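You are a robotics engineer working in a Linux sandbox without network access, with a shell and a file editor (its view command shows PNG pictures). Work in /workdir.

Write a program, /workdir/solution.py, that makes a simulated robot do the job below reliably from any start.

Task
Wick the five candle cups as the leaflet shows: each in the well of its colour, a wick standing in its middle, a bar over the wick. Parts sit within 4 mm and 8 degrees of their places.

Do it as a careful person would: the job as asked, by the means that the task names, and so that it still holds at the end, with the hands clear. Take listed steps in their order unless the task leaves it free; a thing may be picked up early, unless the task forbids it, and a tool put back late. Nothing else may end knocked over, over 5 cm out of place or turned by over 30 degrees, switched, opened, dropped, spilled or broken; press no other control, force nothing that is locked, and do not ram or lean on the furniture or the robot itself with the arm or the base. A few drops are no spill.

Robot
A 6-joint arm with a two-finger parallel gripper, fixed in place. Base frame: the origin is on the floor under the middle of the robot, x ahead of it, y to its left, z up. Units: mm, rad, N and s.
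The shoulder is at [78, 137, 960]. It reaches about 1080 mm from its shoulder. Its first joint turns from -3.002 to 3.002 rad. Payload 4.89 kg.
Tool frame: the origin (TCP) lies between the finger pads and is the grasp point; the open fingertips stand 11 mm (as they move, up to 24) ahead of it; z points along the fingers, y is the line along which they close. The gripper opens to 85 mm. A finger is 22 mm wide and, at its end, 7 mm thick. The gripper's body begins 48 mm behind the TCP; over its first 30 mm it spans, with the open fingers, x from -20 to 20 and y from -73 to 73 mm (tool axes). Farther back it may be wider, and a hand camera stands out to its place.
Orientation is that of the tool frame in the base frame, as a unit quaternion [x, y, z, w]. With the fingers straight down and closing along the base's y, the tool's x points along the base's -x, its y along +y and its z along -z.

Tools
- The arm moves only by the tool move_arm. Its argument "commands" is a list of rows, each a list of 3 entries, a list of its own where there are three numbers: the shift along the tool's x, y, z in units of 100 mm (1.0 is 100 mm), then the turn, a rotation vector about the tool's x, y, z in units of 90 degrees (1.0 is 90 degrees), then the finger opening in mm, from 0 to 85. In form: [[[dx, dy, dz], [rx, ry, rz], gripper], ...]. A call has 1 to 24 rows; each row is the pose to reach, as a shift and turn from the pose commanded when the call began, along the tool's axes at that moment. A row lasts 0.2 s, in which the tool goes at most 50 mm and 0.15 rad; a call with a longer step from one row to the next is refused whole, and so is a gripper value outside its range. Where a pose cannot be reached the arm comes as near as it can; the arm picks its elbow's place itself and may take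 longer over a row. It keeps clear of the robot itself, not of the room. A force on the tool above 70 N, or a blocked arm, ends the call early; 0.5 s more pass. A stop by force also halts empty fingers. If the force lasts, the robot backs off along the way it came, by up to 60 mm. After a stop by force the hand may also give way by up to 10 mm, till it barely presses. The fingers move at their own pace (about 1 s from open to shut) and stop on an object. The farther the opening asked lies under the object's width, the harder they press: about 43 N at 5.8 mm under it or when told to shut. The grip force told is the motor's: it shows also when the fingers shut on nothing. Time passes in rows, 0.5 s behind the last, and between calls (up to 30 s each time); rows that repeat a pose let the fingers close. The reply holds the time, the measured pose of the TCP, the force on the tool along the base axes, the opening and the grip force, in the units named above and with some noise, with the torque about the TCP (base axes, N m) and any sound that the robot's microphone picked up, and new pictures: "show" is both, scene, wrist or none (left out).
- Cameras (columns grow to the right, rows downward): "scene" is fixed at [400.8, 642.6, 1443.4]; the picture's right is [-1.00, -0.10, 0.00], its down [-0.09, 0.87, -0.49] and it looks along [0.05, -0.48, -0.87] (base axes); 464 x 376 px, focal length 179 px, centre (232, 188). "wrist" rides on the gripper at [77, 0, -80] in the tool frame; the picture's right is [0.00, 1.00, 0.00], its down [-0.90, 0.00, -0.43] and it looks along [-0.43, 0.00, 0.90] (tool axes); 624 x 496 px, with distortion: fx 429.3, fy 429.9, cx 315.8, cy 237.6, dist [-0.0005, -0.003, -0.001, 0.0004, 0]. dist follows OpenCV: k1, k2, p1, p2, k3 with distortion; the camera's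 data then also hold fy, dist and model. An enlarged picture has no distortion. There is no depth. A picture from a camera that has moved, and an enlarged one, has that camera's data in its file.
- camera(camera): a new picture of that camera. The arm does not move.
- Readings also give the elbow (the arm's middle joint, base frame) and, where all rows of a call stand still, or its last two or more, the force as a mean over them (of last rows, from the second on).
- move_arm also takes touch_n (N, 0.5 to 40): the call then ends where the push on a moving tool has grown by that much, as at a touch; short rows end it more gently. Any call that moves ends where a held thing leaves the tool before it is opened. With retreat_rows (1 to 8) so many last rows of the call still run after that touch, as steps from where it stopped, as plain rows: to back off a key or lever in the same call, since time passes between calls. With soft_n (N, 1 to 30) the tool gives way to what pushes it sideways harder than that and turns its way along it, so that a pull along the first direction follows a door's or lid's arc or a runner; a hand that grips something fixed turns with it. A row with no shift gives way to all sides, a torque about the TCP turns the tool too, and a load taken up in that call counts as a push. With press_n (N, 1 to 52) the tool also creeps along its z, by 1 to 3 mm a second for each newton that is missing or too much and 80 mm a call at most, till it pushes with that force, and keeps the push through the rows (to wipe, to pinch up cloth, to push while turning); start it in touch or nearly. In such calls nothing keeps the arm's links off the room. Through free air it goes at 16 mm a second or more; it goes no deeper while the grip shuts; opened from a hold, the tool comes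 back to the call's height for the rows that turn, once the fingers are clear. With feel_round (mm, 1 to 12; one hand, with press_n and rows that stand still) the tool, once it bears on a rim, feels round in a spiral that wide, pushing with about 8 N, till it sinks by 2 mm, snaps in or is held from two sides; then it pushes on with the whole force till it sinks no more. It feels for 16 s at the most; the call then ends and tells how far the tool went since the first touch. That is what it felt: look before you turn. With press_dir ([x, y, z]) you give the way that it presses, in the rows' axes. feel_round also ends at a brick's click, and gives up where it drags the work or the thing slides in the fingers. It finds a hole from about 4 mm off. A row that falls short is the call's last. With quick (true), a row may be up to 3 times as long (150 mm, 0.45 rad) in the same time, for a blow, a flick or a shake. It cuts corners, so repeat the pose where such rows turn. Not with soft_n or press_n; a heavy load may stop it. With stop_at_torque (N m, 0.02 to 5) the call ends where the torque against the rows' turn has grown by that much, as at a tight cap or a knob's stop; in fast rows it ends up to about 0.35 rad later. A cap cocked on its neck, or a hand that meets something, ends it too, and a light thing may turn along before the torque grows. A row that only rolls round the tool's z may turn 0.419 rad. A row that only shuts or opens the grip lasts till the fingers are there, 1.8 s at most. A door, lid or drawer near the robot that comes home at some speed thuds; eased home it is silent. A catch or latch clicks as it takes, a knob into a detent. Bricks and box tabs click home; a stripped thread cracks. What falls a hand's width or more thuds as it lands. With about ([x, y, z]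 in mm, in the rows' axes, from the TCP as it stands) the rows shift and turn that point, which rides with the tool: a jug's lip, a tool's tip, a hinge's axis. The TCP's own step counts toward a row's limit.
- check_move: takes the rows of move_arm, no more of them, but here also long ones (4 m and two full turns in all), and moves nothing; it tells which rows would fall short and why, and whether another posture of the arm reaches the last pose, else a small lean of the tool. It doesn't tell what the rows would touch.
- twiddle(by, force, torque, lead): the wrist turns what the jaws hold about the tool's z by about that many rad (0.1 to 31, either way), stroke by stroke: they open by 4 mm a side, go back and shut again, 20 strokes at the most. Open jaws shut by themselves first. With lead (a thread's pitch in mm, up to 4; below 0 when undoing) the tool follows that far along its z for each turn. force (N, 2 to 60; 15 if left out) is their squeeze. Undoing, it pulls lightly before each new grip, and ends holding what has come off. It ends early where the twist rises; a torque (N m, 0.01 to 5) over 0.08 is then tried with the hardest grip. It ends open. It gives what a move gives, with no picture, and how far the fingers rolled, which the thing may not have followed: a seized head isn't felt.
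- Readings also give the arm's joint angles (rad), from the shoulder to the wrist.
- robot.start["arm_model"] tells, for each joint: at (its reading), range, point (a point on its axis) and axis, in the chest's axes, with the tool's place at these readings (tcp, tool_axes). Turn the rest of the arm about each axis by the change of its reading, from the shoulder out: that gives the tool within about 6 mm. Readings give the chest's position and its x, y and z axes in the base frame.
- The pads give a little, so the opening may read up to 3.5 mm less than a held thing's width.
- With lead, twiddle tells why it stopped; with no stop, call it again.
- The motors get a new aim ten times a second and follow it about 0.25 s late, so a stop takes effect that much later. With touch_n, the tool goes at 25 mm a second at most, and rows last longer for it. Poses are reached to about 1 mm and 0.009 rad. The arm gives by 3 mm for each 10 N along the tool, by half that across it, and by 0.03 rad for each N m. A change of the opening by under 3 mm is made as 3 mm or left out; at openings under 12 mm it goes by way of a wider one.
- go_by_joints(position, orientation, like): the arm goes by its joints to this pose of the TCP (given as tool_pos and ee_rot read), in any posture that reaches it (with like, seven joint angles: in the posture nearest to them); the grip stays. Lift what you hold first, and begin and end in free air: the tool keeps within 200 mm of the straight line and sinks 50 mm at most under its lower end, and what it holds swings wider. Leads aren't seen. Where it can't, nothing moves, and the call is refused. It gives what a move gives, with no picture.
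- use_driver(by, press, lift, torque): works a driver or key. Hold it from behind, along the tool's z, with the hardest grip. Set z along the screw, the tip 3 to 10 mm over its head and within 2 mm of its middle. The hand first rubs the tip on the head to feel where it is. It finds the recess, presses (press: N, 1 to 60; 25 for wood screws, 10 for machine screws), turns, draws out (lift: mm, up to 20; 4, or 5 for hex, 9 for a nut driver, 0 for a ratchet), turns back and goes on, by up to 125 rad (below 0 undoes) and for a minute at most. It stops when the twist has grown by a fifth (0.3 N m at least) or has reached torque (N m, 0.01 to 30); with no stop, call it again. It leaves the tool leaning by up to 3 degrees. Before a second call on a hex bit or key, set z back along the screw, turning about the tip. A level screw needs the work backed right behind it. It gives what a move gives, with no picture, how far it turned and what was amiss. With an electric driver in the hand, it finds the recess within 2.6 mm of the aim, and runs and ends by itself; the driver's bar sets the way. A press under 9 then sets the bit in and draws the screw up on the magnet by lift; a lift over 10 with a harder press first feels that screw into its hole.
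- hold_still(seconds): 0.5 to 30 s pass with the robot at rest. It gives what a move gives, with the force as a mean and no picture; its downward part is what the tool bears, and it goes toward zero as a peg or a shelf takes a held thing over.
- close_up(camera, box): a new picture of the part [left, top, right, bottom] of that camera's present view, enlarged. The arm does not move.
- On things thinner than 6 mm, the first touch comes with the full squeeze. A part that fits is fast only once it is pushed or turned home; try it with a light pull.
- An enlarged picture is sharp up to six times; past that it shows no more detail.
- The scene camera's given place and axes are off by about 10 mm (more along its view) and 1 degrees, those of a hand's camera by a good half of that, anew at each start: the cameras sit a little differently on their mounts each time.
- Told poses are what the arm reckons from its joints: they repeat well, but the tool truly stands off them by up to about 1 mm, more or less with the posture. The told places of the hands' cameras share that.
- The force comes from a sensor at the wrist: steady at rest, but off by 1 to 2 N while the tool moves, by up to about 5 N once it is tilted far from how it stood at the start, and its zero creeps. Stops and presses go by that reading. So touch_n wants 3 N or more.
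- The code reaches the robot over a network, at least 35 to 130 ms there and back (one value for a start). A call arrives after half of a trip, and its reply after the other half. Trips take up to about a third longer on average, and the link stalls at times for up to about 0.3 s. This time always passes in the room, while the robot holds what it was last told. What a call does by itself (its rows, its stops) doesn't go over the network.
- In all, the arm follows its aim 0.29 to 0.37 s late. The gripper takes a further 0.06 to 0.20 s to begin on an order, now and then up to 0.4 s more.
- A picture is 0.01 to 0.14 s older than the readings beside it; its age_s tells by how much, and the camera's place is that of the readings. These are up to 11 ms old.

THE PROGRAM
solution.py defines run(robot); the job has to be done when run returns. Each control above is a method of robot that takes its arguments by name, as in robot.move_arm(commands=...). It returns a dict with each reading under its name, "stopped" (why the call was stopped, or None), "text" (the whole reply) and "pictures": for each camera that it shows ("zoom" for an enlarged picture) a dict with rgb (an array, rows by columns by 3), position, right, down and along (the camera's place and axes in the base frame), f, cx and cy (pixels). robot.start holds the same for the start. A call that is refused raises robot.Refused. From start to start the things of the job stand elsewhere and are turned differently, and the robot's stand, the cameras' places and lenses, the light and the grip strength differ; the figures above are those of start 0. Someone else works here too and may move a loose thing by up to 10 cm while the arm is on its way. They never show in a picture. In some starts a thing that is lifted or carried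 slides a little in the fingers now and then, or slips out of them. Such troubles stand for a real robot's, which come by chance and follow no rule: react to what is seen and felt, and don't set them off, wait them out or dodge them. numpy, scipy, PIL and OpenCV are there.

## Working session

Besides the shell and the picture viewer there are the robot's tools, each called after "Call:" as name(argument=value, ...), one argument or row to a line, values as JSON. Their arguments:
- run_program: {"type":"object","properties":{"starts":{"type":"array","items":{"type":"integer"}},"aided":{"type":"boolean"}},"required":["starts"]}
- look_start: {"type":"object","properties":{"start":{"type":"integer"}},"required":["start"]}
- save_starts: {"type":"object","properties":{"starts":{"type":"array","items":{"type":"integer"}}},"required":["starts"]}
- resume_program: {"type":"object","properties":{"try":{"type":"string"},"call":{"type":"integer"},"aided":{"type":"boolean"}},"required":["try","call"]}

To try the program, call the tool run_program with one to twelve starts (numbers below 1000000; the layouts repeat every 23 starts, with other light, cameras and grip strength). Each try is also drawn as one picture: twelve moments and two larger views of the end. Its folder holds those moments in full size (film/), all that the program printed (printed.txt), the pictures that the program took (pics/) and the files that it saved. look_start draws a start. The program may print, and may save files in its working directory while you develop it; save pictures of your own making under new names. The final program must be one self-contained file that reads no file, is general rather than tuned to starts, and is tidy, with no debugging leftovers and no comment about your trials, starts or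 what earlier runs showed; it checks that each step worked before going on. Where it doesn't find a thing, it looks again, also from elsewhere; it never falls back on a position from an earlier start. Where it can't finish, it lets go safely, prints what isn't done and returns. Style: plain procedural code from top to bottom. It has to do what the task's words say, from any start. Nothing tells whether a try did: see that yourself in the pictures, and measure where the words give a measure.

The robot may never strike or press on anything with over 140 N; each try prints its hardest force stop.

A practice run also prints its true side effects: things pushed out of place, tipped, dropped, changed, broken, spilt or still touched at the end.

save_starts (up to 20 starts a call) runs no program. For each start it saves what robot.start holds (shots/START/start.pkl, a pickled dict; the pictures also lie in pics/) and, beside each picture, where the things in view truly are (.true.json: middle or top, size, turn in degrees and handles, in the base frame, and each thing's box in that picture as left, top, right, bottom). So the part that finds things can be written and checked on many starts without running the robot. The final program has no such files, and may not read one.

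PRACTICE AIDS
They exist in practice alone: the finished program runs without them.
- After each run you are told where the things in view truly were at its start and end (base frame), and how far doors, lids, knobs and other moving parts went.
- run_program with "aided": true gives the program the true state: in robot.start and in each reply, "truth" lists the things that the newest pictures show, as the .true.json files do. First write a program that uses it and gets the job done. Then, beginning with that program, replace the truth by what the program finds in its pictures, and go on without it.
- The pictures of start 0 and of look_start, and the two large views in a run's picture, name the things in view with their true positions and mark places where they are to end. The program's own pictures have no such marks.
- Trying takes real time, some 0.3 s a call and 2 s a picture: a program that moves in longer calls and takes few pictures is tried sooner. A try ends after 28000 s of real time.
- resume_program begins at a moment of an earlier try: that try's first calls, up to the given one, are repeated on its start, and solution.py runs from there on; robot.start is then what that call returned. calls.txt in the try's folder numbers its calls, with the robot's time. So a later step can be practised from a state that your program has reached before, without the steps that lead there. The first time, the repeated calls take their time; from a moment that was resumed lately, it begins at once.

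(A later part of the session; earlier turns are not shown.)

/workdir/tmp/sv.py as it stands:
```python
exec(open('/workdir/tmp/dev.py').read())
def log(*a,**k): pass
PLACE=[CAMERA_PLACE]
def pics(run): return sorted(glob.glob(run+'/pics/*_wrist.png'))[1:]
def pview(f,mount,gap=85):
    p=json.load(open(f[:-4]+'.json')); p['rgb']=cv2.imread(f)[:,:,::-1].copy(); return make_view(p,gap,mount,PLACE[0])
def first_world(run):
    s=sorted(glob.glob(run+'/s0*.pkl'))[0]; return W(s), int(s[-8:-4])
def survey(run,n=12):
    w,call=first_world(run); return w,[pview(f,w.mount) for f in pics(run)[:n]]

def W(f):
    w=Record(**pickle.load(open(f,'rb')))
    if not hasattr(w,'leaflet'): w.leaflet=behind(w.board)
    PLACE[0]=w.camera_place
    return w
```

Call:
run_program(
  starts=[56,79,112,135,99,69,92,134,137,102],
)

```text
start 56: the program ran to its end; ended at 547 s after 227 calls; force stops 0; side effects: none; picture: runs/025_start56/film.png
truly, at the start (base frame, mm): pouring jig middle [355.0, 734.0, 762.0], turned 0.0 degrees; candle cup middle [4.0, 622.0, 776.0], turned 171.0 degrees; centring bar middle [605.0, 620.0, 763.0], turned 0.0 degrees; candle cup middle [359.0, 567.0, 776.0], turned -60.0 degrees; centring bar middle [705.0, 620.0, 763.0], turned 0.0 degrees; candle cup middle [278.0, 557.0, 776.0], turned 75.0 degrees; centring bar middle [678.0, 793.0, 751.0], turned 114.0 degrees; candle cup middle [42.0, 516.0, 776.0], turned -154.0 degrees; centring bar middle [758.0, 753.0, 755.0], turned -147.0 degrees; candle cup middle [149.0, 496.0, 776.0], turned 72.0 degrees; centring bar middle [637.0, 696.0, 761.0], turned -28.0 degrees
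truly, at the end (base frame, mm): pouring jig middle [355.0, 734.0, 762.0], turned 0.0 degrees; candle cup middle [211.0, 741.0, 790.0], turned 162.0 degrees; tabbed wick middle [283.0, 742.0, 809.0], turned 87.0 degrees; centring bar middle [212.0, 741.0, 820.0], turned 90.0 degrees; candle cup middle [283.0, 742.0, 790.0], turned 0.0 degrees; tabbed wick middle [427.0, 743.0, 809.0], turned 60.0 degrees; centring bar middle [283.0, 742.0, 820.0], turned 90.0 degrees; candle cup middle [355.0, 742.0, 790.0], turned 46.0 degrees; tabbed wick middle [498.0, 742.0, 809.0], turned 101.0 degrees; centring bar middle [356.0, 742.0, 820.0], turned 90.0 degrees; candle cup middle [427.0, 743.0, 790.0], turned 146.0 degrees; tabbed wick middle [211.0, 741.0, 809.0], turned 30.0 degrees; centring bar middle [427.0, 744.0, 820.0], turned -90.0 degrees; candle cup middle [498.0, 742.0, 790.0], turned 32.0 degrees; tabbed wick middle [355.0, 743.0, 809.0], turned 30.0 degrees; centring bar middle [498.0, 742.0, 820.0], turned -90.0 degrees
Looking again: the bar doesn't go in
Looking again: the place for the bar isn't as it was
end t=547 undone []

start 79: the program ran to its end; ended at 459 s after 201 calls; force stops 0; side effects: none; picture: runs/025_start79/film.png
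truly, at the start (base frame, mm): pouring jig middle [355.0, 734.0, 762.0], turned 0.0 degrees; candle cup middle [4.0, 622.0, 776.0], turned 171.0 degrees; tabbed wick middle [512.0, 494.0, 789.0], turned 57.0 degrees; centring bar middle [605.0, 620.0, 763.0], turned 0.0 degrees; candle cup middle [359.0, 567.0, 776.0], turned -60.0 degrees; tabbed wick middle [595.0, 507.0, 789.0], turned 0.0 degrees; centring bar middle [705.0, 620.0, 763.0], turned 0.0 degrees; candle cup middle [278.0, 557.0, 776.0], turned 75.0 degrees; tabbed wick middle [655.0, 507.0, 789.0], turned 0.0 degrees; centring bar middle [678.0, 793.0, 751.0], turned 114.0 degrees; candle cup middle [42.0, 516.0, 776.0], turned -154.0 degrees; tabbed wick middle [565.0, 562.0, 789.0], turned 0.0 degrees; centring bar middle [758.0, 753.0, 755.0], turned -147.0 degrees; candle cup middle [149.0, 496.0, 776.0], turned 72.0 degrees; tabbed wick middle [625.0, 562.0, 789.0], turned 0.0 degrees; centring bar middle [637.0, 696.0, 761.0], turned -28.0 degrees
truly, at the end (base frame, mm): pouring jig middle [355.0, 734.0, 762.0], turned 0.0 degrees; candle cup middle [211.0, 741.0, 790.0], turned 167.0 degrees; tabbed wick middle [284.0, 743.0, 809.0], turned 87.0 degrees; centring bar middle [212.0, 741.0, 820.0], turned 90.0 degrees; candle cup middle [283.0, 742.0, 790.0], turned -4.0 degrees; tabbed wick middle [427.0, 743.0, 809.0], turned 60.0 degrees; centring bar middle [283.0, 743.0, 820.0], turned 90.0 degrees; candle cup middle [355.0, 741.0, 790.0], turned 45.0 degrees; centring bar middle [355.0, 742.0, 820.0], turned 90.0 degrees; candle cup middle [427.0, 742.0, 790.0], turned 149.0 degrees; tabbed wick middle [211.0, 741.0, 809.0], turned 29.0 degrees; centring bar middle [428.0, 743.0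, 820.0], turned -90.0 degrees; candle cup middle [499.0, 742.0, 790.0], turned 32.0 degrees; tabbed wick middle [354.0, 742.0, 809.0], turned 30.0 degrees; centring bar middle [499.0, 741.0, 820.0], turned -90.0 degrees; candle leaflet middle [355.0, 895.0, 873.0], turned 0.0 degrees
end t=459 undone []

start 112: the program ran to its end; ended at 511 s after 215 calls; force stops 0; side effects: none; picture: runs/025_start112/film.png
truly, at the start (base frame, mm): pouring jig middle [405.0, 684.0, 762.0], turned 0.0 degrees; candle cup middle [44.0, 420.0, 773.0], turned -130.0 degrees; tabbed wick middle [572.0, 378.0, 746.0], turned -4.0 degrees; centring bar middle [655.0, 570.0, 763.0], turned 0.0 degrees; candle cup middle [126.0, 523.0, 776.0], turned -173.0 degrees; centring bar middle [755.0, 570.0, 763.0], turned 0.0 degrees; candle cup middle [46.0, 639.0, 776.0], turned -100.0 degrees; centring bar middle [685.0, 607.0, 761.0], turned 17.0 degrees; candle cup middle [45.0, 544.0, 776.0], turned 121.0 degrees; centring bar middle [795.0, 683.0, 760.0], turned -14.0 degrees; candle cup middle [380.0, 514.0, 776.0], turned -59.0 degrees; centring bar middle [717.0, 690.0, 755.0], turned 91.0 degrees
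truly, at the end (base frame, mm): pouring jig middle [405.0, 684.0, 762.0], turned 0.0 degrees; candle cup middle [262.0, 692.0, 790.0], turned -127.0 degrees; centring bar middle [262.0, 692.0, 820.0], turned 91.0 degrees; candle cup middle [333.0, 692.0, 790.0], turned 136.0 degrees; tabbed wick middle [405.0, 692.0, 809.0], turned 21.0 degrees; centring bar middle [405.0, 691.0, 820.0], turned 90.0 degrees; candle cup middle [405.0, 691.0, 790.0], turned -152.0 degrees; tabbed wick middle [478.0, 692.0, 809.0], turned 30.0 degrees; centring bar middle [333.0, 693.0, 820.0], turned 90.0 degrees; candle cup middle [477.0, 692.0, 790.0], turned 61.0 degrees; tabbed wick middle [262.0, 692.0, 809.0], turned 3.0 degrees; centring bar middle [548.0, 692.0, 820.0], turned 90.0 degrees; candle cup middle [548.0, 692.0, 790.0], turned -82.0 degrees; tabbed wick middle [333.0, 693.0, 809.0], turned 49.0 degrees; centring bar middle [477.0, 692.0, 820.0], turned 90.0 degrees; candle leaflet middle [405.0, 845.0, 873.0], turned 0.0 degrees
Looking again: a cup isn't where it was
Looking again: stopped in row 4: the held thing left the tool; the commanded pose is now the measured one
end t=511 undone []

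start 135: the program crashed; ended at 1264 s after 374 calls; force stops 0; side effects: none; picture: runs/025_start135/film.png
truly, at the start (base frame, mm): pouring jig middle [405.0, 684.0, 762.0], turned 0.0 degrees; candle cup middle [44.0, 420.0, 773.0], turned -130.0 degrees; tabbed wick middle [572.0, 378.0, 746.0], turned -4.0 degrees; centring bar middle [655.0, 570.0, 763.0], turned 0.0 degrees; candle cup middle [126.0, 523.0, 776.0], turned -173.0 degrees; tabbed wick middle [645.0, 457.0, 789.0], turned 0.0 degrees; centring bar middle [755.0, 570.0, 763.0], turned 0.0 degrees; candle cup middle [46.0, 639.0, 776.0], turned -100.0 degrees; tabbed wick middle [705.0, 457.0, 789.0], turned 0.0 degrees; centring bar middle [685.0, 607.0, 761.0], turned 17.0 degrees; candle cup middle [45.0, 544.0, 776.0], turned 121.0 degrees; tabbed wick middle [615.0, 512.0, 789.0], turned 0.0 degrees; centring bar middle [795.0, 683.0, 760.0], turned -14.0 degrees; candle cup middle [380.0, 514.0, 776.0], turned -59.0 degrees; tabbed wick middle [675.0, 512.0, 789.0], turned 0.0 degrees; centring bar middle [717.0, 690.0, 755.0], turned 91.0 degrees
truly, at the end (base frame, mm): pouring jig middle [405.0, 684.0, 762.0], turned 0.0 degrees; candle cup middle [-33.0, 361.0, 765.0], turned -12.0 degrees; tabbed wick middle [572.0, 378.0, 746.0], turned -4.0 degrees; centring bar middle [655.0, 570.0, 763.0], turned 0.0 degrees; candle cup middle [333.0, 691.0, 790.0], turned 176.0 degrees; tabbed wick middle [645.0, 457.0, 789.0], turned 0.0 degrees; centring bar middle [755.0, 570.0, 763.0], turned 0.0 degrees; candle cup middle [404.0, 692.0, 790.0], turned -160.0 degrees; tabbed wick middle [705.0, 457.0, 789.0], turned 0.0 degrees; centring bar middle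 [685.0, 607.0, 761.0], turned 17.0 degrees; candle cup middle [477.0, 692.0, 790.0], turned 61.0 degrees; tabbed wick middle [615.0, 512.0, 789.0], turned 0.0 degrees; centring bar middle [795.0, 683.0, 760.0], turned -14.0 degrees; candle cup middle [548.0, 691.0, 790.0], turned -79.0 degrees; tabbed wick middle [675.0, 512.0, 789.0], turned 0.0 degrees; centring bar middle [717.0, 690.0, 755.0], turned 91.0 degrees
Looking again: stopped in row 6: the held thing left the tool; the commanded pose is now the measured one
Looking again: no way to hold a cup
Looking again: no way to hold a cup
Looking again: no way to hold a cup
Looking again: no way to hold a cup
Looking again: no way to hold a cup
Looking again: no way to hold a cup
Looking again: no way to hold a cup
Traceback (most recent call last):
  File "solution.py", line 1845, in run
    do_job(world)
    ~~~~~~^^^^^^^
  File "solution.py", line 1817, in do_job
    do_step(world, due[0])
    ~~~~~~~^^^^^^^^^^^^^^^
  File "solution.py", line 1805, in do_step
    inspect(world, well)
    ~~~~~~~^^^^^^^^^^^^^
  File "solution.py", line 1464, in inspect
    take_stock(world, close_views(world, well), well)
                      ~~~~~~~~~~~^^^^^^^^^^^^^
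  File "solution.py", line 1459, in close_views
    return look(world, places, away=230, height=55)
  File "solution.py", line 1364, in look
    views.append(travel(world, aloft(world, tool)))
                 ~~~~~~^^^^^^^^^^^^^^^^^^^^^^^^^^^
  File "solution.py", line 1126, in travel
    return move_freely(world, rise + path + sink, picture=True)
  File "solution.py", line 1051, in move_freely
    view = move(world, poses + poses[-1:] * (2 if picture else 0), step, picture)
  File "solution.py", line 1042, in move
    view = take_reply(world, world.robot.move_arm(commands=as_commands(world, rows), **options, **show))
                             ~~~~~~~~~~~~~~~~~~~~^^^^^^^^^^^^^^^^^^^^^^^^^^^^^^^^^^^^^^^^^^^^^^^^^^^^^^
  File "solution.py", line 1891, in g
    if world.reply['t'] > CAP: log('CAP'); raise SystemError('cap')
                                           ^^^^^^^^^^^^^^^^^^^^^^^^
SystemError: cap

start 99: the program ran to its end; ended at 485 s after 200 calls; force stops 0; side effects: none; picture: runs/025_start99/film.png
truly, at the start (base frame, mm): pouring jig middle [355.0, 684.0, 762.0], turned 0.0 degrees; candle cup middle [46.0, 613.0, 776.0], turned 3.0 degrees; tabbed wick middle [476.0, 378.0, 746.0], turned 23.0 degrees; centring bar middle [605.0, 570.0, 763.0], turned 0.0 degrees; candle cup middle [280.0, 480.0, 776.0], turned -27.0 degrees; tabbed wick middle [595.0, 457.0, 789.0], turned 0.0 degrees; centring bar middle [705.0, 570.0, 763.0], turned 0.0 degrees; candle cup middle [214.0, 582.0, 776.0], turned 95.0 degrees; tabbed wick middle [655.0, 457.0, 789.0], turned 0.0 degrees; centring bar middle [646.0, 746.0, 751.0], turned -63.0 degrees; candle cup middle [33.0, 463.0, 776.0], turned -60.0 degrees; tabbed wick middle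 [565.0, 512.0, 789.0], turned 0.0 degrees; centring bar middle [728.0, 717.0, 755.0], turned -170.0 degrees; candle cup middle [134.0, 444.0, 776.0], turned 98.0 degrees; tabbed wick middle [625.0, 512.0, 789.0], turned 0.0 degrees; centring bar middle [630.0, 623.0, 762.0], turned -10.0 degrees
truly, at the end (base frame, mm): pouring jig middle [355.0, 684.0, 762.0], turned 0.0 degrees; candle cup middle [211.0, 692.0, 790.0], turned -7.0 degrees; centring bar middle [212.0, 691.0, 820.0], turned 90.0 degrees; candle cup middle [284.0, 693.0, 790.0], turned 23.0 degrees; tabbed wick middle [355.0, 692.0, 809.0], turned 30.0 degrees; centring bar middle [355.0, 692.0, 820.0], turned 90.0 degrees; candle cup middle [355.0, 692.0, 790.0], turned 55.0 degrees; tabbed wick middle [428.0, 692.0, 809.0], turned 20.0 degrees; centring bar middle [428.0, 691.0, 820.0], turned -90.0 degrees; candle cup middle [428.0, 692.0, 790.0], turned -119.0 degrees; tabbed wick middle [211.0, 692.0, 809.0], turned 40.0 degrees; centring bar middle [500.0, 693.0, 820.0], turned -90.0 degrees; candle cup middle [499.0, 692.0, 790.0], turned 58.0 degrees; tabbed wick middle [284.0, 694.0, 809.0], turned 30.0 degrees; centring bar middle [284.0, 693.0, 820.0], turned 90.0 degrees; candle leaflet middle [355.0, 845.0, 873.0], turned 0.0 degrees
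end t=485 undone []

start 69: the program ran to its end; ended at 488 s after 213 calls; force stops 0; side effects: none; picture: runs/025_start69/film.png
truly, at the start (base frame, mm): pouring jig middle [405.0, 684.0, 762.0], turned 0.0 degrees; candle cup middle [72.0, 578.0, 776.0], turned -108.0 degrees; tabbed wick middle [518.0, 384.0, 780.0], turned 133.0 degrees; centring bar middle [654.0, 581.0, 763.0], turned 0.0 degrees; candle cup middle [94.0, 417.0, 773.0], turned -155.0 degrees; tabbed wick middle [645.0, 457.0, 789.0], turned 0.0 degrees; centring bar middle [755.0, 570.0, 763.0], turned 0.0 degrees; candle cup middle [210.0, 570.0, 776.0], turned 0.0 degrees; centring bar middle [639.0, 709.0, 755.0], turned 5.0 degrees; candle cup middle [318.0, 415.0, 772.0], turned 144.0 degrees; tabbed wick middle [604.0, 503.0, 789.0], turned -145.0 degrees; candle cup middle [449.0, 454.0, 776.0], turned -80.0 degrees; tabbed wick middle [675.0, 512.0, 789.0], turned 0.0 degrees; centring bar middle [655.0, 670.0, 763.0], turned 0.0 degrees; candle board middle [405.0, 585.0, 750.0], turned 0.0 degrees; candle leaflet middle [405.0, 845.0, 873.0], turned 0.0 degrees
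truly, at the end (base frame, mm): pouring jig middle [405.0, 684.0, 762.0], turned 0.0 degrees; candle cup middle [261.0, 691.0, 790.0], turned -117.0 degrees; centring bar middle [333.0, 691.0, 820.0], turned 90.0 degrees; candle cup middle [333.0, 692.0, 790.0], turned 164.0 degrees; tabbed wick middle [405.0, 691.0, 809.0], turned 33.0 degrees; centring bar middle [547.0, 692.0, 820.0], turned 91.0 degrees; candle cup middle [405.0, 691.0, 790.0], turned -55.0 degrees; tabbed wick middle [478.0, 692.0, 809.0], turned 27.0 degrees; centring bar middle [405.0, 690.0, 820.0], turned 90.0 degrees; candle cup middle [477.0, 692.0, 790.0], turned 125.0 degrees; tabbed wick middle [261.0, 692.0, 809.0], turned -116.0 degrees; centring bar middle [477.0, 693.0, 820.0], turned -89.0 degrees; candle cup middle [548.0, 692.0, 790.0], turned -100.0 degrees; tabbed wick middle [333.0, 692.0, 809.0], turned 30.0 degrees; centring bar middle [261.0, 691.0, 820.0], turned -91.0 degrees; candle leaflet middle [405.0, 845.0, 873.0], turned 0.0 degrees
truly, parts that move: small shipping carton left bottom flap turns from 90 (shut) to 0 (open) degrees: 0 at the start, 0 to 0 on the way, 0 at the end; small shipping carton front bottom flap turns from 90 (shut) to 0 (open) degrees: 0 at the start, 0 to 0 on the way, 0 at the end; small shipping carton back bottom flap turns from 90 (shut) to 0 (open) degrees: 0 at the start, 0 to 0 on the way, 0 at the end
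Looking again: a cup isn't where it was
end t=488 undone []

start 92: the program ran to its end; ended at 638 s after 250 calls; force stops 0; side effects: none; picture: runs/025_start92/film.png
truly, at the start (base frame, mm): pouring jig middle [405.0, 684.0, 762.0], turned 0.0 degrees; candle cup middle [72.0, 578.0, 776.0], turned -108.0 degrees; centring bar middle [654.0, 581.0, 763.0], turned 0.0 degrees; candle cup middle [94.0, 417.0, 773.0], turned -155.0 degrees; centring bar middle [755.0, 570.0, 763.0], turned 0.0 degrees; candle cup middle [210.0, 570.0, 776.0], turned 0.0 degrees; centring bar middle [639.0, 709.0, 755.0], turned 5.0 degrees; candle cup middle [318.0, 415.0, 772.0], turned 144.0 degrees; centring bar middle [764.0, 715.0, 753.0], turned -106.0 degrees; candle cup middle [449.0, 454.0, 776.0], turned -80.0 degrees; tabbed wick middle [675.0, 512.0, 789.0], turned 0.0 degrees; centring bar middle [655.0, 670.0, 763.0], turned 0.0 degrees
truly, at the end (base frame, mm): pouring jig middle [405.0, 684.0, 762.0], turned 0.0 degrees; candle cup middle [262.0, 692.0, 790.0], turned -118.0 degrees; tabbed wick middle [476.0, 693.0, 809.0], turned 152.0 degrees; centring bar middle [262.0, 692.0, 820.0], turned 90.0 degrees; candle cup middle [333.0, 693.0, 790.0], turned 165.0 degrees; tabbed wick middle [548.0, 692.0, 809.0], turned 111.0 degrees; centring bar middle [333.0, 692.0, 820.0], turned 90.0 degrees; candle cup middle [404.0, 692.0, 790.0], turned -40.0 degrees; tabbed wick middle [404.0, 693.0, 809.0], turned 31.0 degrees; centring bar middle [476.0, 693.0, 820.0], turned 91.0 degrees; candle cup middle [476.0, 693.0, 790.0], turned -35.0 degrees; tabbed wick middle [262.0, 692.0, 809.0], turned -115.0 degrees; centring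 bar middle [404.0, 694.0, 820.0], turned -89.0 degrees; candle cup middle [549.0, 692.0, 790.0], turned -96.0 degrees; tabbed wick middle [333.0, 693.0, 809.0], turned 30.0 degrees; centring bar middle [548.0, 692.0, 820.0], turned -90.0 degrees
Looking again: stopped in row 7: the held thing left the tool; the commanded pose is now the measured one
Looking again: a wick isn't where it was
Looking again: stopped in row 5: the held thing left the tool; the commanded pose is now the measured one
Looking again: the fingers met something on their way to a bar
end t=638 undone []

start 134: the program ran to its end; ended at 504 s after 213 calls; force stops 0; side effects: none; picture: runs/025_start134/film.png
truly, at the start (base frame, mm): pouring jig middle [105.0, 684.0, 762.0], turned 0.0 degrees; candle cup middle [-204.0, 600.0, 776.0], turned 97.0 degrees; tabbed wick middle [272.0, 384.0, 746.0], turned 178.0 degrees; centring bar middle [355.0, 570.0, 763.0], turned 0.0 degrees; candle cup middle [145.0, 473.0, 776.0], turned 16.0 degrees; tabbed wick middle [343.0, 466.0, 789.0], turned 173.0 degrees; centring bar middle [455.0, 570.0, 763.0], turned 0.0 degrees; candle cup middle [-283.0, 514.0, 776.0], turned -131.0 degrees; tabbed wick middle [405.0, 457.0, 789.0], turned 0.0 degrees; centring bar middle [355.0, 620.0, 763.0], turned 0.0 degrees; candle cup middle [-18.0, 567.0, 776.0], turned -88.0 degrees; tabbed wick middle [315.0, 512.0, 789.0], turned 0.0 degrees; centring bar middle [483.0, 701.0, 761.0], turned -143.0 degrees; candle cup middle [54.0, 421.0, 773.0], turned 38.0 degrees; tabbed wick middle [375.0, 512.0, 789.0], turned 0.0 degrees; centring bar middle [397.0, 680.0, 755.0], turned -80.0 degrees
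truly, at the end (base frame, mm): pouring jig middle [105.0, 684.0, 762.0], turned 0.0 degrees; candle cup middle [-39.0, 691.0, 790.0], turned 87.0 degrees; centring bar middle [34.0, 693.0, 820.0], turned 90.0 degrees; candle cup middle [33.0, 692.0, 790.0], turned 56.0 degrees; tabbed wick middle [105.0, 693.0, 809.0], turned -146.0 degrees; centring bar middle [105.0, 692.0, 820.0], turned 90.0 degrees; candle cup middle [105.0, 692.0, 790.0], turned -141.0 degrees; tabbed wick middle [176.0, 692.0, 809.0], turned 29.0 degrees; centring bar middle [-39.0, 692.0, 820.0], turned 90.0 degrees; candle cup middle [177.0, 691.0, 790.0], turned -67.0 degrees; tabbed wick middle [-39.0, 692.0, 809.0], turned 41.0 degrees; centring bar middle [248.0, 691.0, 820.0], turned -90.0 degrees; candle cup middle [249.0, 692.0, 790.0], turned -10.0 degrees; tabbed wick middle [33.0, 692.0, 809.0], turned 40.0 degrees; centring bar middle [177.0, 691.0, 820.0], turned 90.0 degrees; candle leaflet middle [105.0, 845.0, 873.0], turned 0.0 degrees
end t=504 undone []

start 137: the program ran to its end; ended at 703 s after 242 calls; force stops 0; side effects: none; picture: runs/025_start137/film.png
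truly, at the start (base frame, mm): pouring jig middle [391.0, 730.0, 762.0], turned 0.0 degrees; candle cup middle [6.0, 581.0, 776.0], turned -60.0 degrees; tabbed wick middle [528.0, 516.0, 789.0], turned -129.0 degrees; centring bar middle [640.0, 614.0, 763.0], turned 0.0 degrees; candle cup middle [367.0, 571.0, 776.0], turned 139.0 degrees; tabbed wick middle [629.0, 501.0, 789.0], turned 0.0 degrees; centring bar middle [740.0, 613.0, 763.0], turned 0.0 degrees; candle cup middle [186.0, 635.0, 776.0], turned -38.0 degrees; tabbed wick middle [689.0, 501.0, 789.0], turned 0.0 degrees; centring bar middle [640.0, 664.0, 763.0], turned 0.0 degrees; candle cup middle [281.0, 544.0, 776.0], turned -123.0 degrees; tabbed wick middle [599.0, 556.0, 789.0], turned 0.0 degrees; centring bar middle [740.0, 663.0, 763.0], turned 0.0 degrees; candle cup middle [26.0, 676.0, 776.0], turned -86.0 degrees; tabbed wick middle [659.0, 556.0, 789.0], turned 0.0 degrees; centring bar middle [679.0, 745.0, 757.0], turned -10.0 degrees
truly, at the end (base frame, mm): pouring jig middle [391.0, 730.0, 762.0], turned 0.0 degrees; candle cup middle [247.0, 739.0, 790.0], turned -111.0 degrees; tabbed wick middle [246.0, 739.0, 809.0], turned -100.0 degrees; centring bar middle [320.0, 738.0, 820.0], turned 90.0 degrees; candle cup middle [320.0, 739.0, 790.0], turned 108.0 degrees; tabbed wick middle [461.0, 738.0, 809.0], turned 79.0 degrees; centring bar middle [462.0, 738.0, 820.0], turned 89.0 degrees; candle cup middle [391.0, 739.0, 790.0], turned -89.0 degrees; centring bar middle [247.0, 738.0, 820.0], turned 89.0 degrees; candle cup middle [462.0, 738.0, 790.0], turned -154.0 degrees; tabbed wick middle [319.0, 739.0, 809.0], turned 29.0 degrees; centring bar middle [391.0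, 739.0, 820.0], turned 90.0 degrees; candle cup middle [534.0, 736.0, 790.0], turned -147.0 degrees; tabbed wick middle [391.0, 740.0, 809.0], turned 29.0 degrees; centring bar middle [533.0, 736.0, 820.0], turned -91.0 degrees; candle leaflet middle [405.0, 895.0, 873.0], turned 0.0 degrees
end t=703 undone []

start 102: the program ran to its end; ended at 506 s after 220 calls; force stops 0; side effects: none; picture: runs/025_start102/film.png
truly, at the start (base frame, mm): pouring jig middle [355.0, 734.0, 762.0], turned 0.0 degrees; candle cup middle [4.0, 622.0, 776.0], turned 171.0 degrees; tabbed wick middle [512.0, 494.0, 789.0], turned 57.0 degrees; centring bar middle [605.0, 620.0, 763.0], turned 0.0 degrees; candle cup middle [359.0, 567.0, 776.0], turned -60.0 degrees; tabbed wick middle [595.0, 507.0, 789.0], turned 0.0 degrees; centring bar middle [705.0, 620.0, 763.0], turned 0.0 degrees; candle cup middle [278.0, 557.0, 776.0], turned 75.0 degrees; tabbed wick middle [655.0, 507.0, 789.0], turned 0.0 degrees; centring bar middle [678.0, 793.0, 751.0], turned 114.0 degrees; candle cup middle [42.0, 516.0, 776.0], turned -154.0 degrees; tabbed wick middle [565.0, 562.0, 789.0], turned 0.0 degrees; centring bar middle [758.0, 753.0, 755.0], turned -147.0 degrees; candle cup middle [149.0, 496.0, 776.0], turned 72.0 degrees; tabbed wick middle [625.0, 562.0, 789.0], turned 0.0 degrees; centring bar middle [637.0, 696.0, 761.0], turned -28.0 degrees
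truly, at the end (base frame, mm): pouring jig middle [355.0, 734.0, 762.0], turned 0.0 degrees; candle cup middle [211.0, 742.0, 790.0], turned 161.0 degrees; tabbed wick middle [283.0, 743.0, 809.0], turned 87.0 degrees; centring bar middle [211.0, 742.0, 820.0], turned 90.0 degrees; candle cup middle [283.0, 742.0, 790.0], turned 0.0 degrees; tabbed wick middle [426.0, 743.0, 809.0], turned 60.0 degrees; centring bar middle [283.0, 742.0, 820.0], turned 90.0 degrees; candle cup middle [354.0, 742.0, 790.0], turned 45.0 degrees; centring bar middle [354.0, 743.0, 820.0], turned 90.0 degrees; candle cup middle [427.0, 742.0, 790.0], turned 146.0 degrees; tabbed wick middle [211.0, 743.0, 809.0], turned 30.0 degrees; centring bar middle [427.0, 743.0, 820.0], turned -90.0 degrees; candle cup middle [498.0, 742.0, 790.0], turned 34.0 degrees; tabbed wick middle [354.0, 743.0, 809.0], turned 30.0 degrees; centring bar middle [499.0, 742.0, 820.0], turned -91.0 degrees; candle leaflet middle [355.0, 895.0, 873.0], turned 0.0 degrees
Looking again: stopped in row 5: the held thing left the tool; the commanded pose is now the measured one
end t=506 undone []
```

```bash
cd /workdir; F='grep -v  stock \|parts:\|in cup\|   well\|mouth vote'; grep -v ' stock \|parts:\|in cup\|   well\|mouth vote' runs/025_start135/log.txt | head -14 | cut -c1-170; ls runs/025_start135/s0*.pkl | head -4; python tmp/why.py $(ls runs/025_start135/s0*.pkl | sed -n 4p) cup 10; for s in 56 79 112 99 69 92 102; do echo == $s; grep -v ' stock \|parts:\|in cup\|   well\|mouth vote' runs/025_start$s/log.txt | grep -A4 'pick bar.*askew.*[1-9][05]\. *\]' | grep -v 'target\|pick bar mark' | cut -c1-160; done
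```

```text
  16    47s jig [405.5 683.  774.2] -0.0687201699187358 board [405.3 584.2 749.2] -0.08648096427896695 mount [-0.4  1.7  1.2] leaflet [ -0.5 162.8  -3.8]
  16    47s pick cup [ 44.3 418.6 772.1] tilt 16 -> well 0 0 cost 2 grip 52/70 lean 3 askew [0. 0. 0.]
  17    82s     pick cup mark 0.79 d [0.3 0.3 0.1] rot [ 0.2 -0.   0. ] 
  20    88s   grip missed -0.0 gap 51.3 force 26 None
  21    88s STOP stopped in row 6: the held thing left the tool; the commanded pose is now the measured one [65.9, 450.0, 917.5] 44.4
  21    90s TROUBLE [ 66.4 449.2 917.4] stopped in row 6: the held thing left the tool; the commanded pose is now the measured one
  27   104s TROUBLE [-32.7 361.9 953.1] no way to hold a cup
  31   112s pick cup [126.5 521.9 776.7] tilt 0 -> well 1 1 cost 0 grip 52/70 lean 0 askew [0. 0. 0.]
  32   115s     pick cup mark 0.84 d [0.1 0.1 0. ] rot [0. 0. 0.] 
  35   120s   grip missed 0.1 gap 52.0 force 35 None
  36   124s     hold cup mark 0.78 d [ 0.   0.3 -1.4] rot [ 0.2  0.3 -0. ] 
  36   124s     jig jig mark 0.91 d [0.1 0.  0. ] rot [-0.  0.  0.] 
  38   127s   put missed -0.6 off [-0.4  0.2] force [-1.0, -0.8, 3.8] None
  41   132s     left cup mark 0.81 d [-0.6 -0.3  0. ] rot [ 0.  0. -0.] 
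runs/025_start135/s0016.pkl
runs/025_start135/s0026.pkl
runs/025_start135/s0031.pkl
runs/025_start135/s0076.pkl
cup [-34.  359.7 762.9] axis [0.21, 0.98, 0.03] board [-438.9 -225.2   13.8] shoulder [ 60.    0.  959.9] board heading -0.08648096427896695
[None, None]
-14.4 w 52/61 cost 6 lean 47 dir -151 reach [201. 206.] roll 2.5 ('body [-215.  405.  749.]', 0, [11, -37, 18])
-14.4 w 52/61 cost 6 lean 47 dir -151 reach [201. 206.] roll -0.6 ('body [-215.  405.  749.]', 0, [-11, 38, 18])
-16.2 w 52/70 cost 0 lean 47 dir -151 reach [201. 206.] roll 2.5 ('body [-215.  405.  749.]', 0, [11, -42, 16])
-16.2 w 52/70 cost 0 lean 47 dir -151 reach [201. 206.] roll -0.6 ('body [-215.  405.  749.]', 0, [-11, 42, 16])
-16.3 w 52/61 cost 6 lean 40 dir 166 reach [37. 48.] roll 2.6 ('body [-215.  405.  749.]', 0, [-11, -38, 18])
-16.3 w 52/61 cost 6 lean 40 dir 166 reach [37. 48.] roll -0.5 ('body [-215.  405.  749.]', 0, [11, 37, 18])
-16.8 w 52/61 cost 6 lean 56 dir -135 reach [276. 277.] roll 2.5 ('body [-215.  405.  749.]', 0, [20, -66, -26])
-16.8 w 52/61 cost 6 lean 56 dir -135 reach [276. 277.] roll -0.6 ('body [-215.  405.  749.]', 0, [-20, 66, -26])
-17.3 w 52/70 cost 0 lean 56 dir -135 reach [276. 277.] roll 2.5 ('body [-215.  405.  749.]', 0, [20, -69, -28])
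-17.3 w 52/70 cost 0 lean 56 dir -135 reach [276. 277.] roll -0.6 ('body [-215.  405.  749.]', 0, [-20, 69, -28])
== 56
 192   462s pick bar [678.1 792.6 749.8] tilt 8 -> well 2 2 cost 46 grip 16/45 lean 27 askew [  0.  -0. -25.]
 196   470s   grip missed 0.4 gap 16.3 force 22 None
 197   473s     hold bar mark 0.74 d [ 0.3 -0.8 -0.5] rot [1.3 0.6 0.7] 
== 79
 166   389s pick bar [677.7 791.7 749.9] tilt 8 -> well 2 2 cost 45 grip 16/45 lean 27 askew [  0.  -0. -25.]
 170   396s   grip missed -0.1 gap 16.0 force 14 None
 171   400s     hold bar mark 0.77 d [ 0.1 -1.2  0.2] rot [ 0.5  0.8 -0. ] 
== 112
 200   478s pick bar [795.  682.7 759.8] tilt 8 -> well 4 4 cost 39 grip 16/45 lean 27 askew [-0. -0. 25.]
 204   485s   grip missed 0.2 gap 15.9 force 20 None
 205   489s     hold bar mark 0.71 d [ 0.  -0.3 -0.3] rot [-1.   0.3  0.4] 
== 99
 175   430s pick bar [644.9 743.7 751.5] tilt 9 -> well 3 3 cost 24 grip 16/45 lean 17 askew [  0.   0. -25.]
 179   437s   grip missed 0.3 gap 16.1 force 27 None
 180   440s     hold bar mark 0.59 d [ 0.1  2.5 -1.3] rot [ 0.4  0.7 -0.3] 
== 69
== 92
== 102
 173   407s pick bar [679.1 792.8 750.2] tilt 8 -> well 2 2 cost 46 grip 16/45 lean 27 askew [  0.  -0. -25.]
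 177   415s   grip missed -1.2 gap 16.1 force 26 None
 178   419s     hold bar mark 0.73 d [-0.  -0.9 -0.5] rot [ 0.1 -1.1 -0.1] 
```

```bash
cd /workdir && python - <<'E'
import cv2,numpy as np,glob
fs=sorted(glob.glob('/workdir/runs/025_start135/d*_stock.jpg'))
cv2.imwrite('/workdir/tmp/x1.png',cv2.imread(fs[3])[:496])
E
```

```text
(no output)
```

View /workdir/tmp/x1.png

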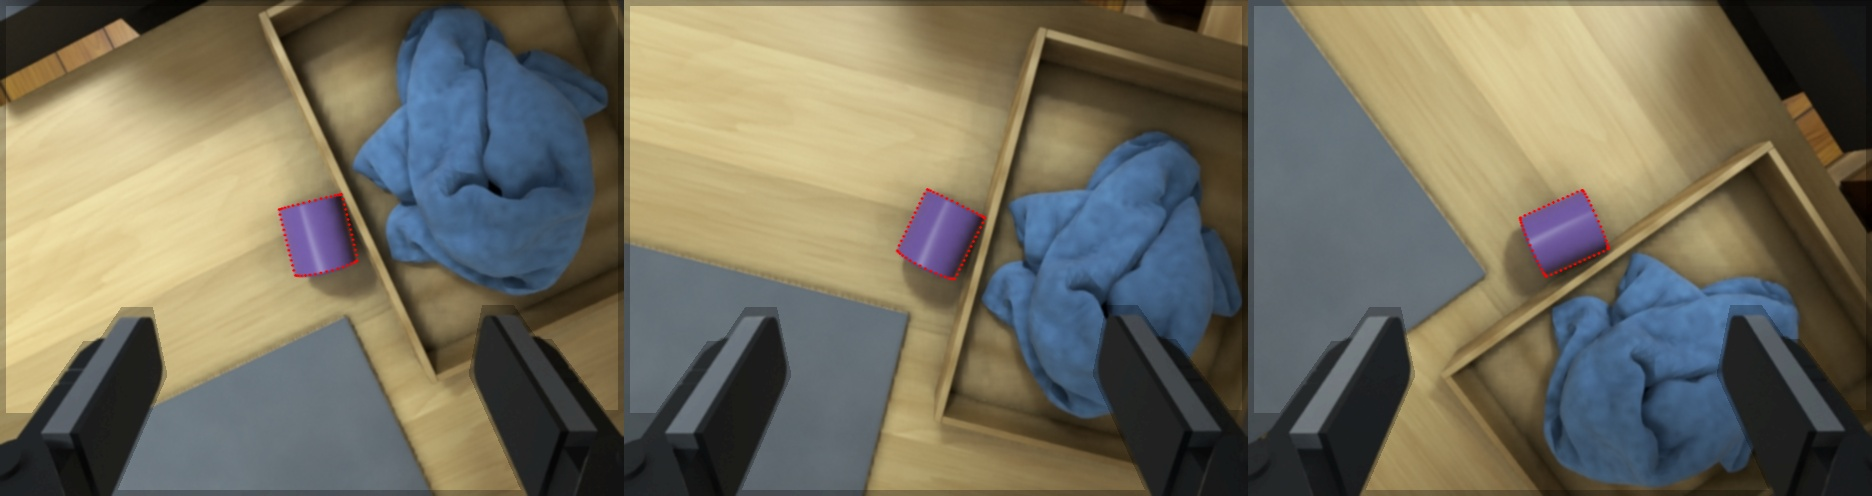

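```bash
cd /workdir && G() { grep -v ' stock \|parts:\|in cup\|   well\|mouth vote' runs/025_start$1/log.txt; }; G 56 | grep -B22 -A22 "doesn't go in" | cut -c1-175; echo ======; G 92 | sed -n '/pick bar/,$p' | grep 'pick bar\|TROUBLE\|STOP\|grip m' | cut -c1-150; echo =====; G 137 | grep 'pick bar \[\|INSPECT\|END' | cut -c1-150; G 69 | grep 'pick bar \[' | cut -c1-150
```

```text
 123   290s   slid off [ 0.6 -0.3  0. ] force [-0.1, -0.1, 0.2] None
 126   294s     left wick mark 0.80 d [-1.8  0.  -0. ] rot [ 0.  -0.  -0.1] 
 130   303s pick bar [605.6 620.2 761.3] tilt 0 -> well 0 0 cost 2 grip 16/34 lean 0 askew [0. 0. 0.]
 131   308s     pick bar mark 0.62 d [-0.  -0.2  0.1] rot [-0.1 -0.6 -0. ] 
 134   311s   grip missed 0.0 gap 16.0 force 22 None
 136   317s     hold bar mark 0.58 d [-0.1 -0.1  0.3] rot [-0.2 -0.2  0.1] 
 136   317s     target cup mark 0.65 d [-0.1 -1.2  0. ] rot [ 0. -0. -0.] 
 136   317s     target wick mark 0.71 d [ 0.2 -0.   0. ] rot [-0. -0.  0.] 
 138   321s   put missed -0.4 off [-0.   0.3] force [0.3, -0.7, 0.1] stopped in row 3: the force on the tool 
 141   326s     left bar mark 0.69 d [ 0.3 -0.8  0. ] rot [ 0. -0. -0.] 
 141   326s pick bar [637.9 696.4 759.6] tilt 9 -> well 1 1 cost 14 grip 16/34 lean 5 askew [0. 0. 0.]
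 142   330s     pick bar mark 0.76 d [-0.3 -0.2  0.3] rot [-0.1  0.6 -0.2] 
 145   333s   grip missed -0.3 gap 16.0 force 24 None
 146   338s     hold bar mark 0.63 d [-0.4  4.3 -4. ] rot [  2.7 -12.2  -0.3] 
 148   345s     hold bar mark 0.59 d [-0.3 -0.1  0.2] rot [ 1.  -3.6  0. ] 
 148   345s     target cup mark 0.63 d [-0.2 -0.  -0. ] rot [-0.  0. -0.] 
 148   345s     target wick mark 0.97 d [ 1.1 -1.4  0.4] rot [-2.1 -1.5  0. ] 
 150   349s   put missed 6.0 off [-0.8  0.5] force [-0.7, 1.7, -2.3] stopped in row 3: the force on the tool 
 152   352s     hold bar mark 0.67 d [0.2 0.2 2. ] rot [-0.1 -0.5  0.2] 
 152   352s     target cup mark 0.65 d [-0.1 -0.1 -0. ] rot [-0.  0.  0.] 
 152   352s     target wick mark 0.91 d [ 0.8 -1.4  0.4] rot [-1.9 -1.1  0. ] 
 154   356s   put missed 6.7 off [-0.6  0.3] force [0.2, 1.3, -1.1] stopped in row 3: the force on the tool 
 155   357s TROUBLE [284.2 747.5 898.8] the bar doesn't go in
 159   367s INSPECT 1
 164   386s     hold bar mark 0.70 d [-0.  -0.  -0.3] rot [-0.2  0.1  0.1] 
 164   386s     target cup mark 0.63 d [-0.  -0.1 -0. ] rot [-0.  0. -0.] 
 164   386s     target wick mark 0.88 d [ 0.2 -0.4  0.5] rot [-1.  -0.2 -0. ] 
 166   390s   put missed 6.3 off [-0.7  0.8] force [0.4, 1.9, -2.8] stopped in row 3: the force on the tool 
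 168   392s     hold bar mark 0.73 d [0.1 0.1 1.1] rot [ 0.8 -0.1  0.2] 
 168   392s     target cup mark 0.64 d [ 0.1  0.1 -0. ] rot [-0.  0.  0.] 
 168   392s     target wick mark 0.00 d [ 1.5 -1.4 -0. ] rot [ 0.1  0.  -0.1] 
 168   392s TROUBLE [254.1 748.  899.1] the place for the bar isn't as it was
 172   403s INSPECT 1
 176   416s     hold bar mark 0.82 d [-0.4 -0.3  2. ] rot [-0.4  0.2  0.7] 
 182   431s pick bar [705.2 619.9 762.9] tilt 0 -> well 1 1 cost 5 grip 16/34 lean 0 askew [0. 0. 0.]
 183   445s     pick bar mark 0.53 d [-0.4  0.1 -0.1] rot [0.  0.8 0.8] 
 186   448s   grip missed 0.2 gap 16.0 force 34 None
 187   454s     hold bar mark 0.59 d [-0.   0.7 -0.6] rot [-0.3  0.9  0.4] 
 187   454s     target cup mark 0.64 d [-0.1 -0.3  0. ] rot [0. 0. 0.] 
 187   454s     target wick mark 0.72 d [ 0.  -0.1  0. ] rot [ 0.  -0.  -0.1] 
 189   458s   put missed 0.7 off [-0.7  0.6] force [-0.4, -0.5, 0.3] stopped in row 3: the force on the tool 
 192   462s     left bar mark 0.69 d [-0.3  0.2  0. ] rot [ 0.  -0.1 -0.1] 
 192   462s pick bar [678.1 792.6 749.8] tilt 8 -> well 2 2 cost 46 grip 16/45 lean 27 askew [  0.  -0. -25.]
 193   466s     pick bar mark 0.68 d [-0.5 -0.   0. ] rot [ 0.   0.5 -0.2] 
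 196   470s   grip missed 0.4 gap 16.3 force 22 None
======
 152   382s pick bar [655.1 669.9 763.3] tilt 0 -> well 0 0 cost 6 grip 16/34 lean 0 askew [0. 0. 0.]
 153   387s     pick bar mark 0.77 d [ 0.3 -0.3  0.1] rot [-0.   0.3 -0.7] 
 156   390s   grip missed 0.1 gap 16.0 force 21 None
 157   390s STOP stopped in row 5: the held thing left the tool; the commanded pose is now the measured one [636.6, 670.3, 893.5] 9.1
 157   392s TROUBLE [636.8 669.9 893.2] stopped in row 5: the held thing left the tool; the commanded pose is now the measured one
 162   402s pick bar [659.2 669.6 767.1] tilt 179 -> well 0 None cost 18 grip 66/84 lean 0 askew [0. 0. 0.]
 163   421s     pick bar mark 0.72 d [ 0.5 -0.4  0.4] rot [-0.  -1.   0.2] 
 166   425s   grip missed -0.3 gap 65.9 force 30 None
 174   451s pick bar [655.  581.3 761.8] tilt 0 -> well 0 0 cost 2 grip 16/34 lean 0 askew [0. 0. 0.]
 175   456s     pick bar mark 0.75 d [ 0.9 -0.5 -0. ] rot [0.  0.4 0.1] 
 178   459s   grip missed 0.4 gap 16.0 force 21 None
 184   474s pick bar [639.5 709.3 754.6] tilt 0 -> well 1 1 cost 21 grip 16/25 lean 0 askew [0. 0. 0.]
 185   480s     pick bar mark 0.78 d [-0.9 -1.2  0.1] rot [0.  1.2 0.3] 
 187   481s TROUBLE [623.2 706.8 786. ] the fingers met something on their way to a bar
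 192   495s pick bar [754.9 569.7 763.8] tilt 0 -> well 1 1 cost 6 grip 16/34 lean 14 askew [ 0. -0.  0.]
 193   500s     pick bar mark 0.61 d [ 0.3 -0.  -0. ] rot [ 0.  -0.   0.3] 
 196   504s   grip missed 0.1 gap 16.0 force 19 None
 202   518s pick bar [763.9 715.  753.4] tilt 4 -> well 2 2 cost 24 grip 16/34 lean 30 askew [0. 0. 0.]
 203   522s     pick bar mark 0.83 d [0.6 0.9 0.1] rot [-0.   0.2 -0.3] 
 206   527s   grip missed 0.5 gap 16.0 force 31 None
 212   540s pick bar [495.  499.9 755. ] tilt 178 -> well 3 None cost 51 grip 66/84 lean 45 askew [0. 0. 0.]
 214   551s     pick bar mark 0.87 d [-0.1  0.   0.4] rot [0.1 0.6 0.4] 
 217   555s   grip missed -0.5 gap 65.9 force 30 None
 225   576s pick bar [639.6 709.4 754.5] tilt 0 -> well 3 3 cost 18 grip 16/34 lean 15 askew [ 0. -0.  0.]
 226   581s     pick bar mark 0.65 d [ 1.  -0.7  0. ] rot [ 0.  -0.4  0.3] 
 229   586s   grip missed 1.5 gap 16.0 force 31 None
 235   599s pick bar [492.4 499.6 757.3] tilt 89 -> well 4 4 cost 60 grip 66/84 lean 44 askew [0. 0. 0.]
 236   606s     pick bar mark 0.76 d [-0.5 -0.3  0.2] rot [-0.  -0.5 -0.5] 
 239   611s   grip missed 0.4 gap 65.9 force 30 None
=====
 129   328s pick bar [640.3 663.3 762.2] tilt 0 -> well 0 0 cost 4 grip 16/34 lean 0 askew [0. 0. 0.]
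 139   365s pick bar [639.9 613.4 762. ] tilt 0 -> well 1 1 cost 2 grip 16/34 lean 0 askew [0. 0. 0.]
 150   390s pick bar [740.3 662.6 762.2] tilt 0 -> well 2 2 cost 11 grip 16/34 lean 15 askew [ 0. -0.  0.]
 162   417s pick bar [740.  612.8 761.8] tilt 0 -> well 3 3 cost 6 grip 16/34 lean 15 askew [ 0. -0.  0.]
 174   446s pick bar [478.8 544.3 754.2] tilt 0 -> well 3 3 cost 0 grip 16/34 lean 0 askew [0. 0. 0.]
 200   513s INSPECT 0
 203   541s INSPECT 1
 206   561s INSPECT 2
 209   582s INSPECT 3
 212   602s INSPECT 4
 215   623s pick bar [678.9 743.9 756.9] tilt 89 -> well 4 None cost 39 grip 8/26 lean 15 askew [15.  0.  0.]
 226   662s pick bar [478.6 544.7 756.4] tilt 89 -> well 4 4 cost 57 grip 66/84 lean 44 askew [0. 0. 0.]
 242   703s END undone [] cpu 171 MB 314
 135   319s pick bar [655.6 670.4 761. ] tilt 0 -> well 0 0 cost 7 grip 16/34 lean 15 askew [0. 0. 0.]
 146   343s pick bar [654.2 581.  762.1] tilt 0 -> well 1 1 cost 3 grip 16/34 lean 0 askew [0. 0. 0.]
 158   368s pick bar [640.  711.7 752.5] tilt 18 -> well 2 2 cost 44 grip 16/25 lean 3 askew [15.  0. -0.]
 159   374s pick bar [638.2 708.9 752.7] tilt 0 -> well 2 2 cost 15 grip 16/34 lean 14 askew [ 0. -0.  0.]
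 171   401s pick bar [755.1 570.1 762.1] tilt 0 -> well 3 3 cost 6 grip 16/34 lean 15 askew [ 0. -0.  0.]
 188   438s pick bar [763.9 714.7 752.3] tilt 4 -> well 3 3 cost 24 grip 16/34 lean 30 askew [0. 0. 0.]
 198   458s pick bar [494.9 499.7 754.5] tilt 0 -> well 4 4 cost 0 grip 16/34 lean 0 askew [0. 0. 0.]
```

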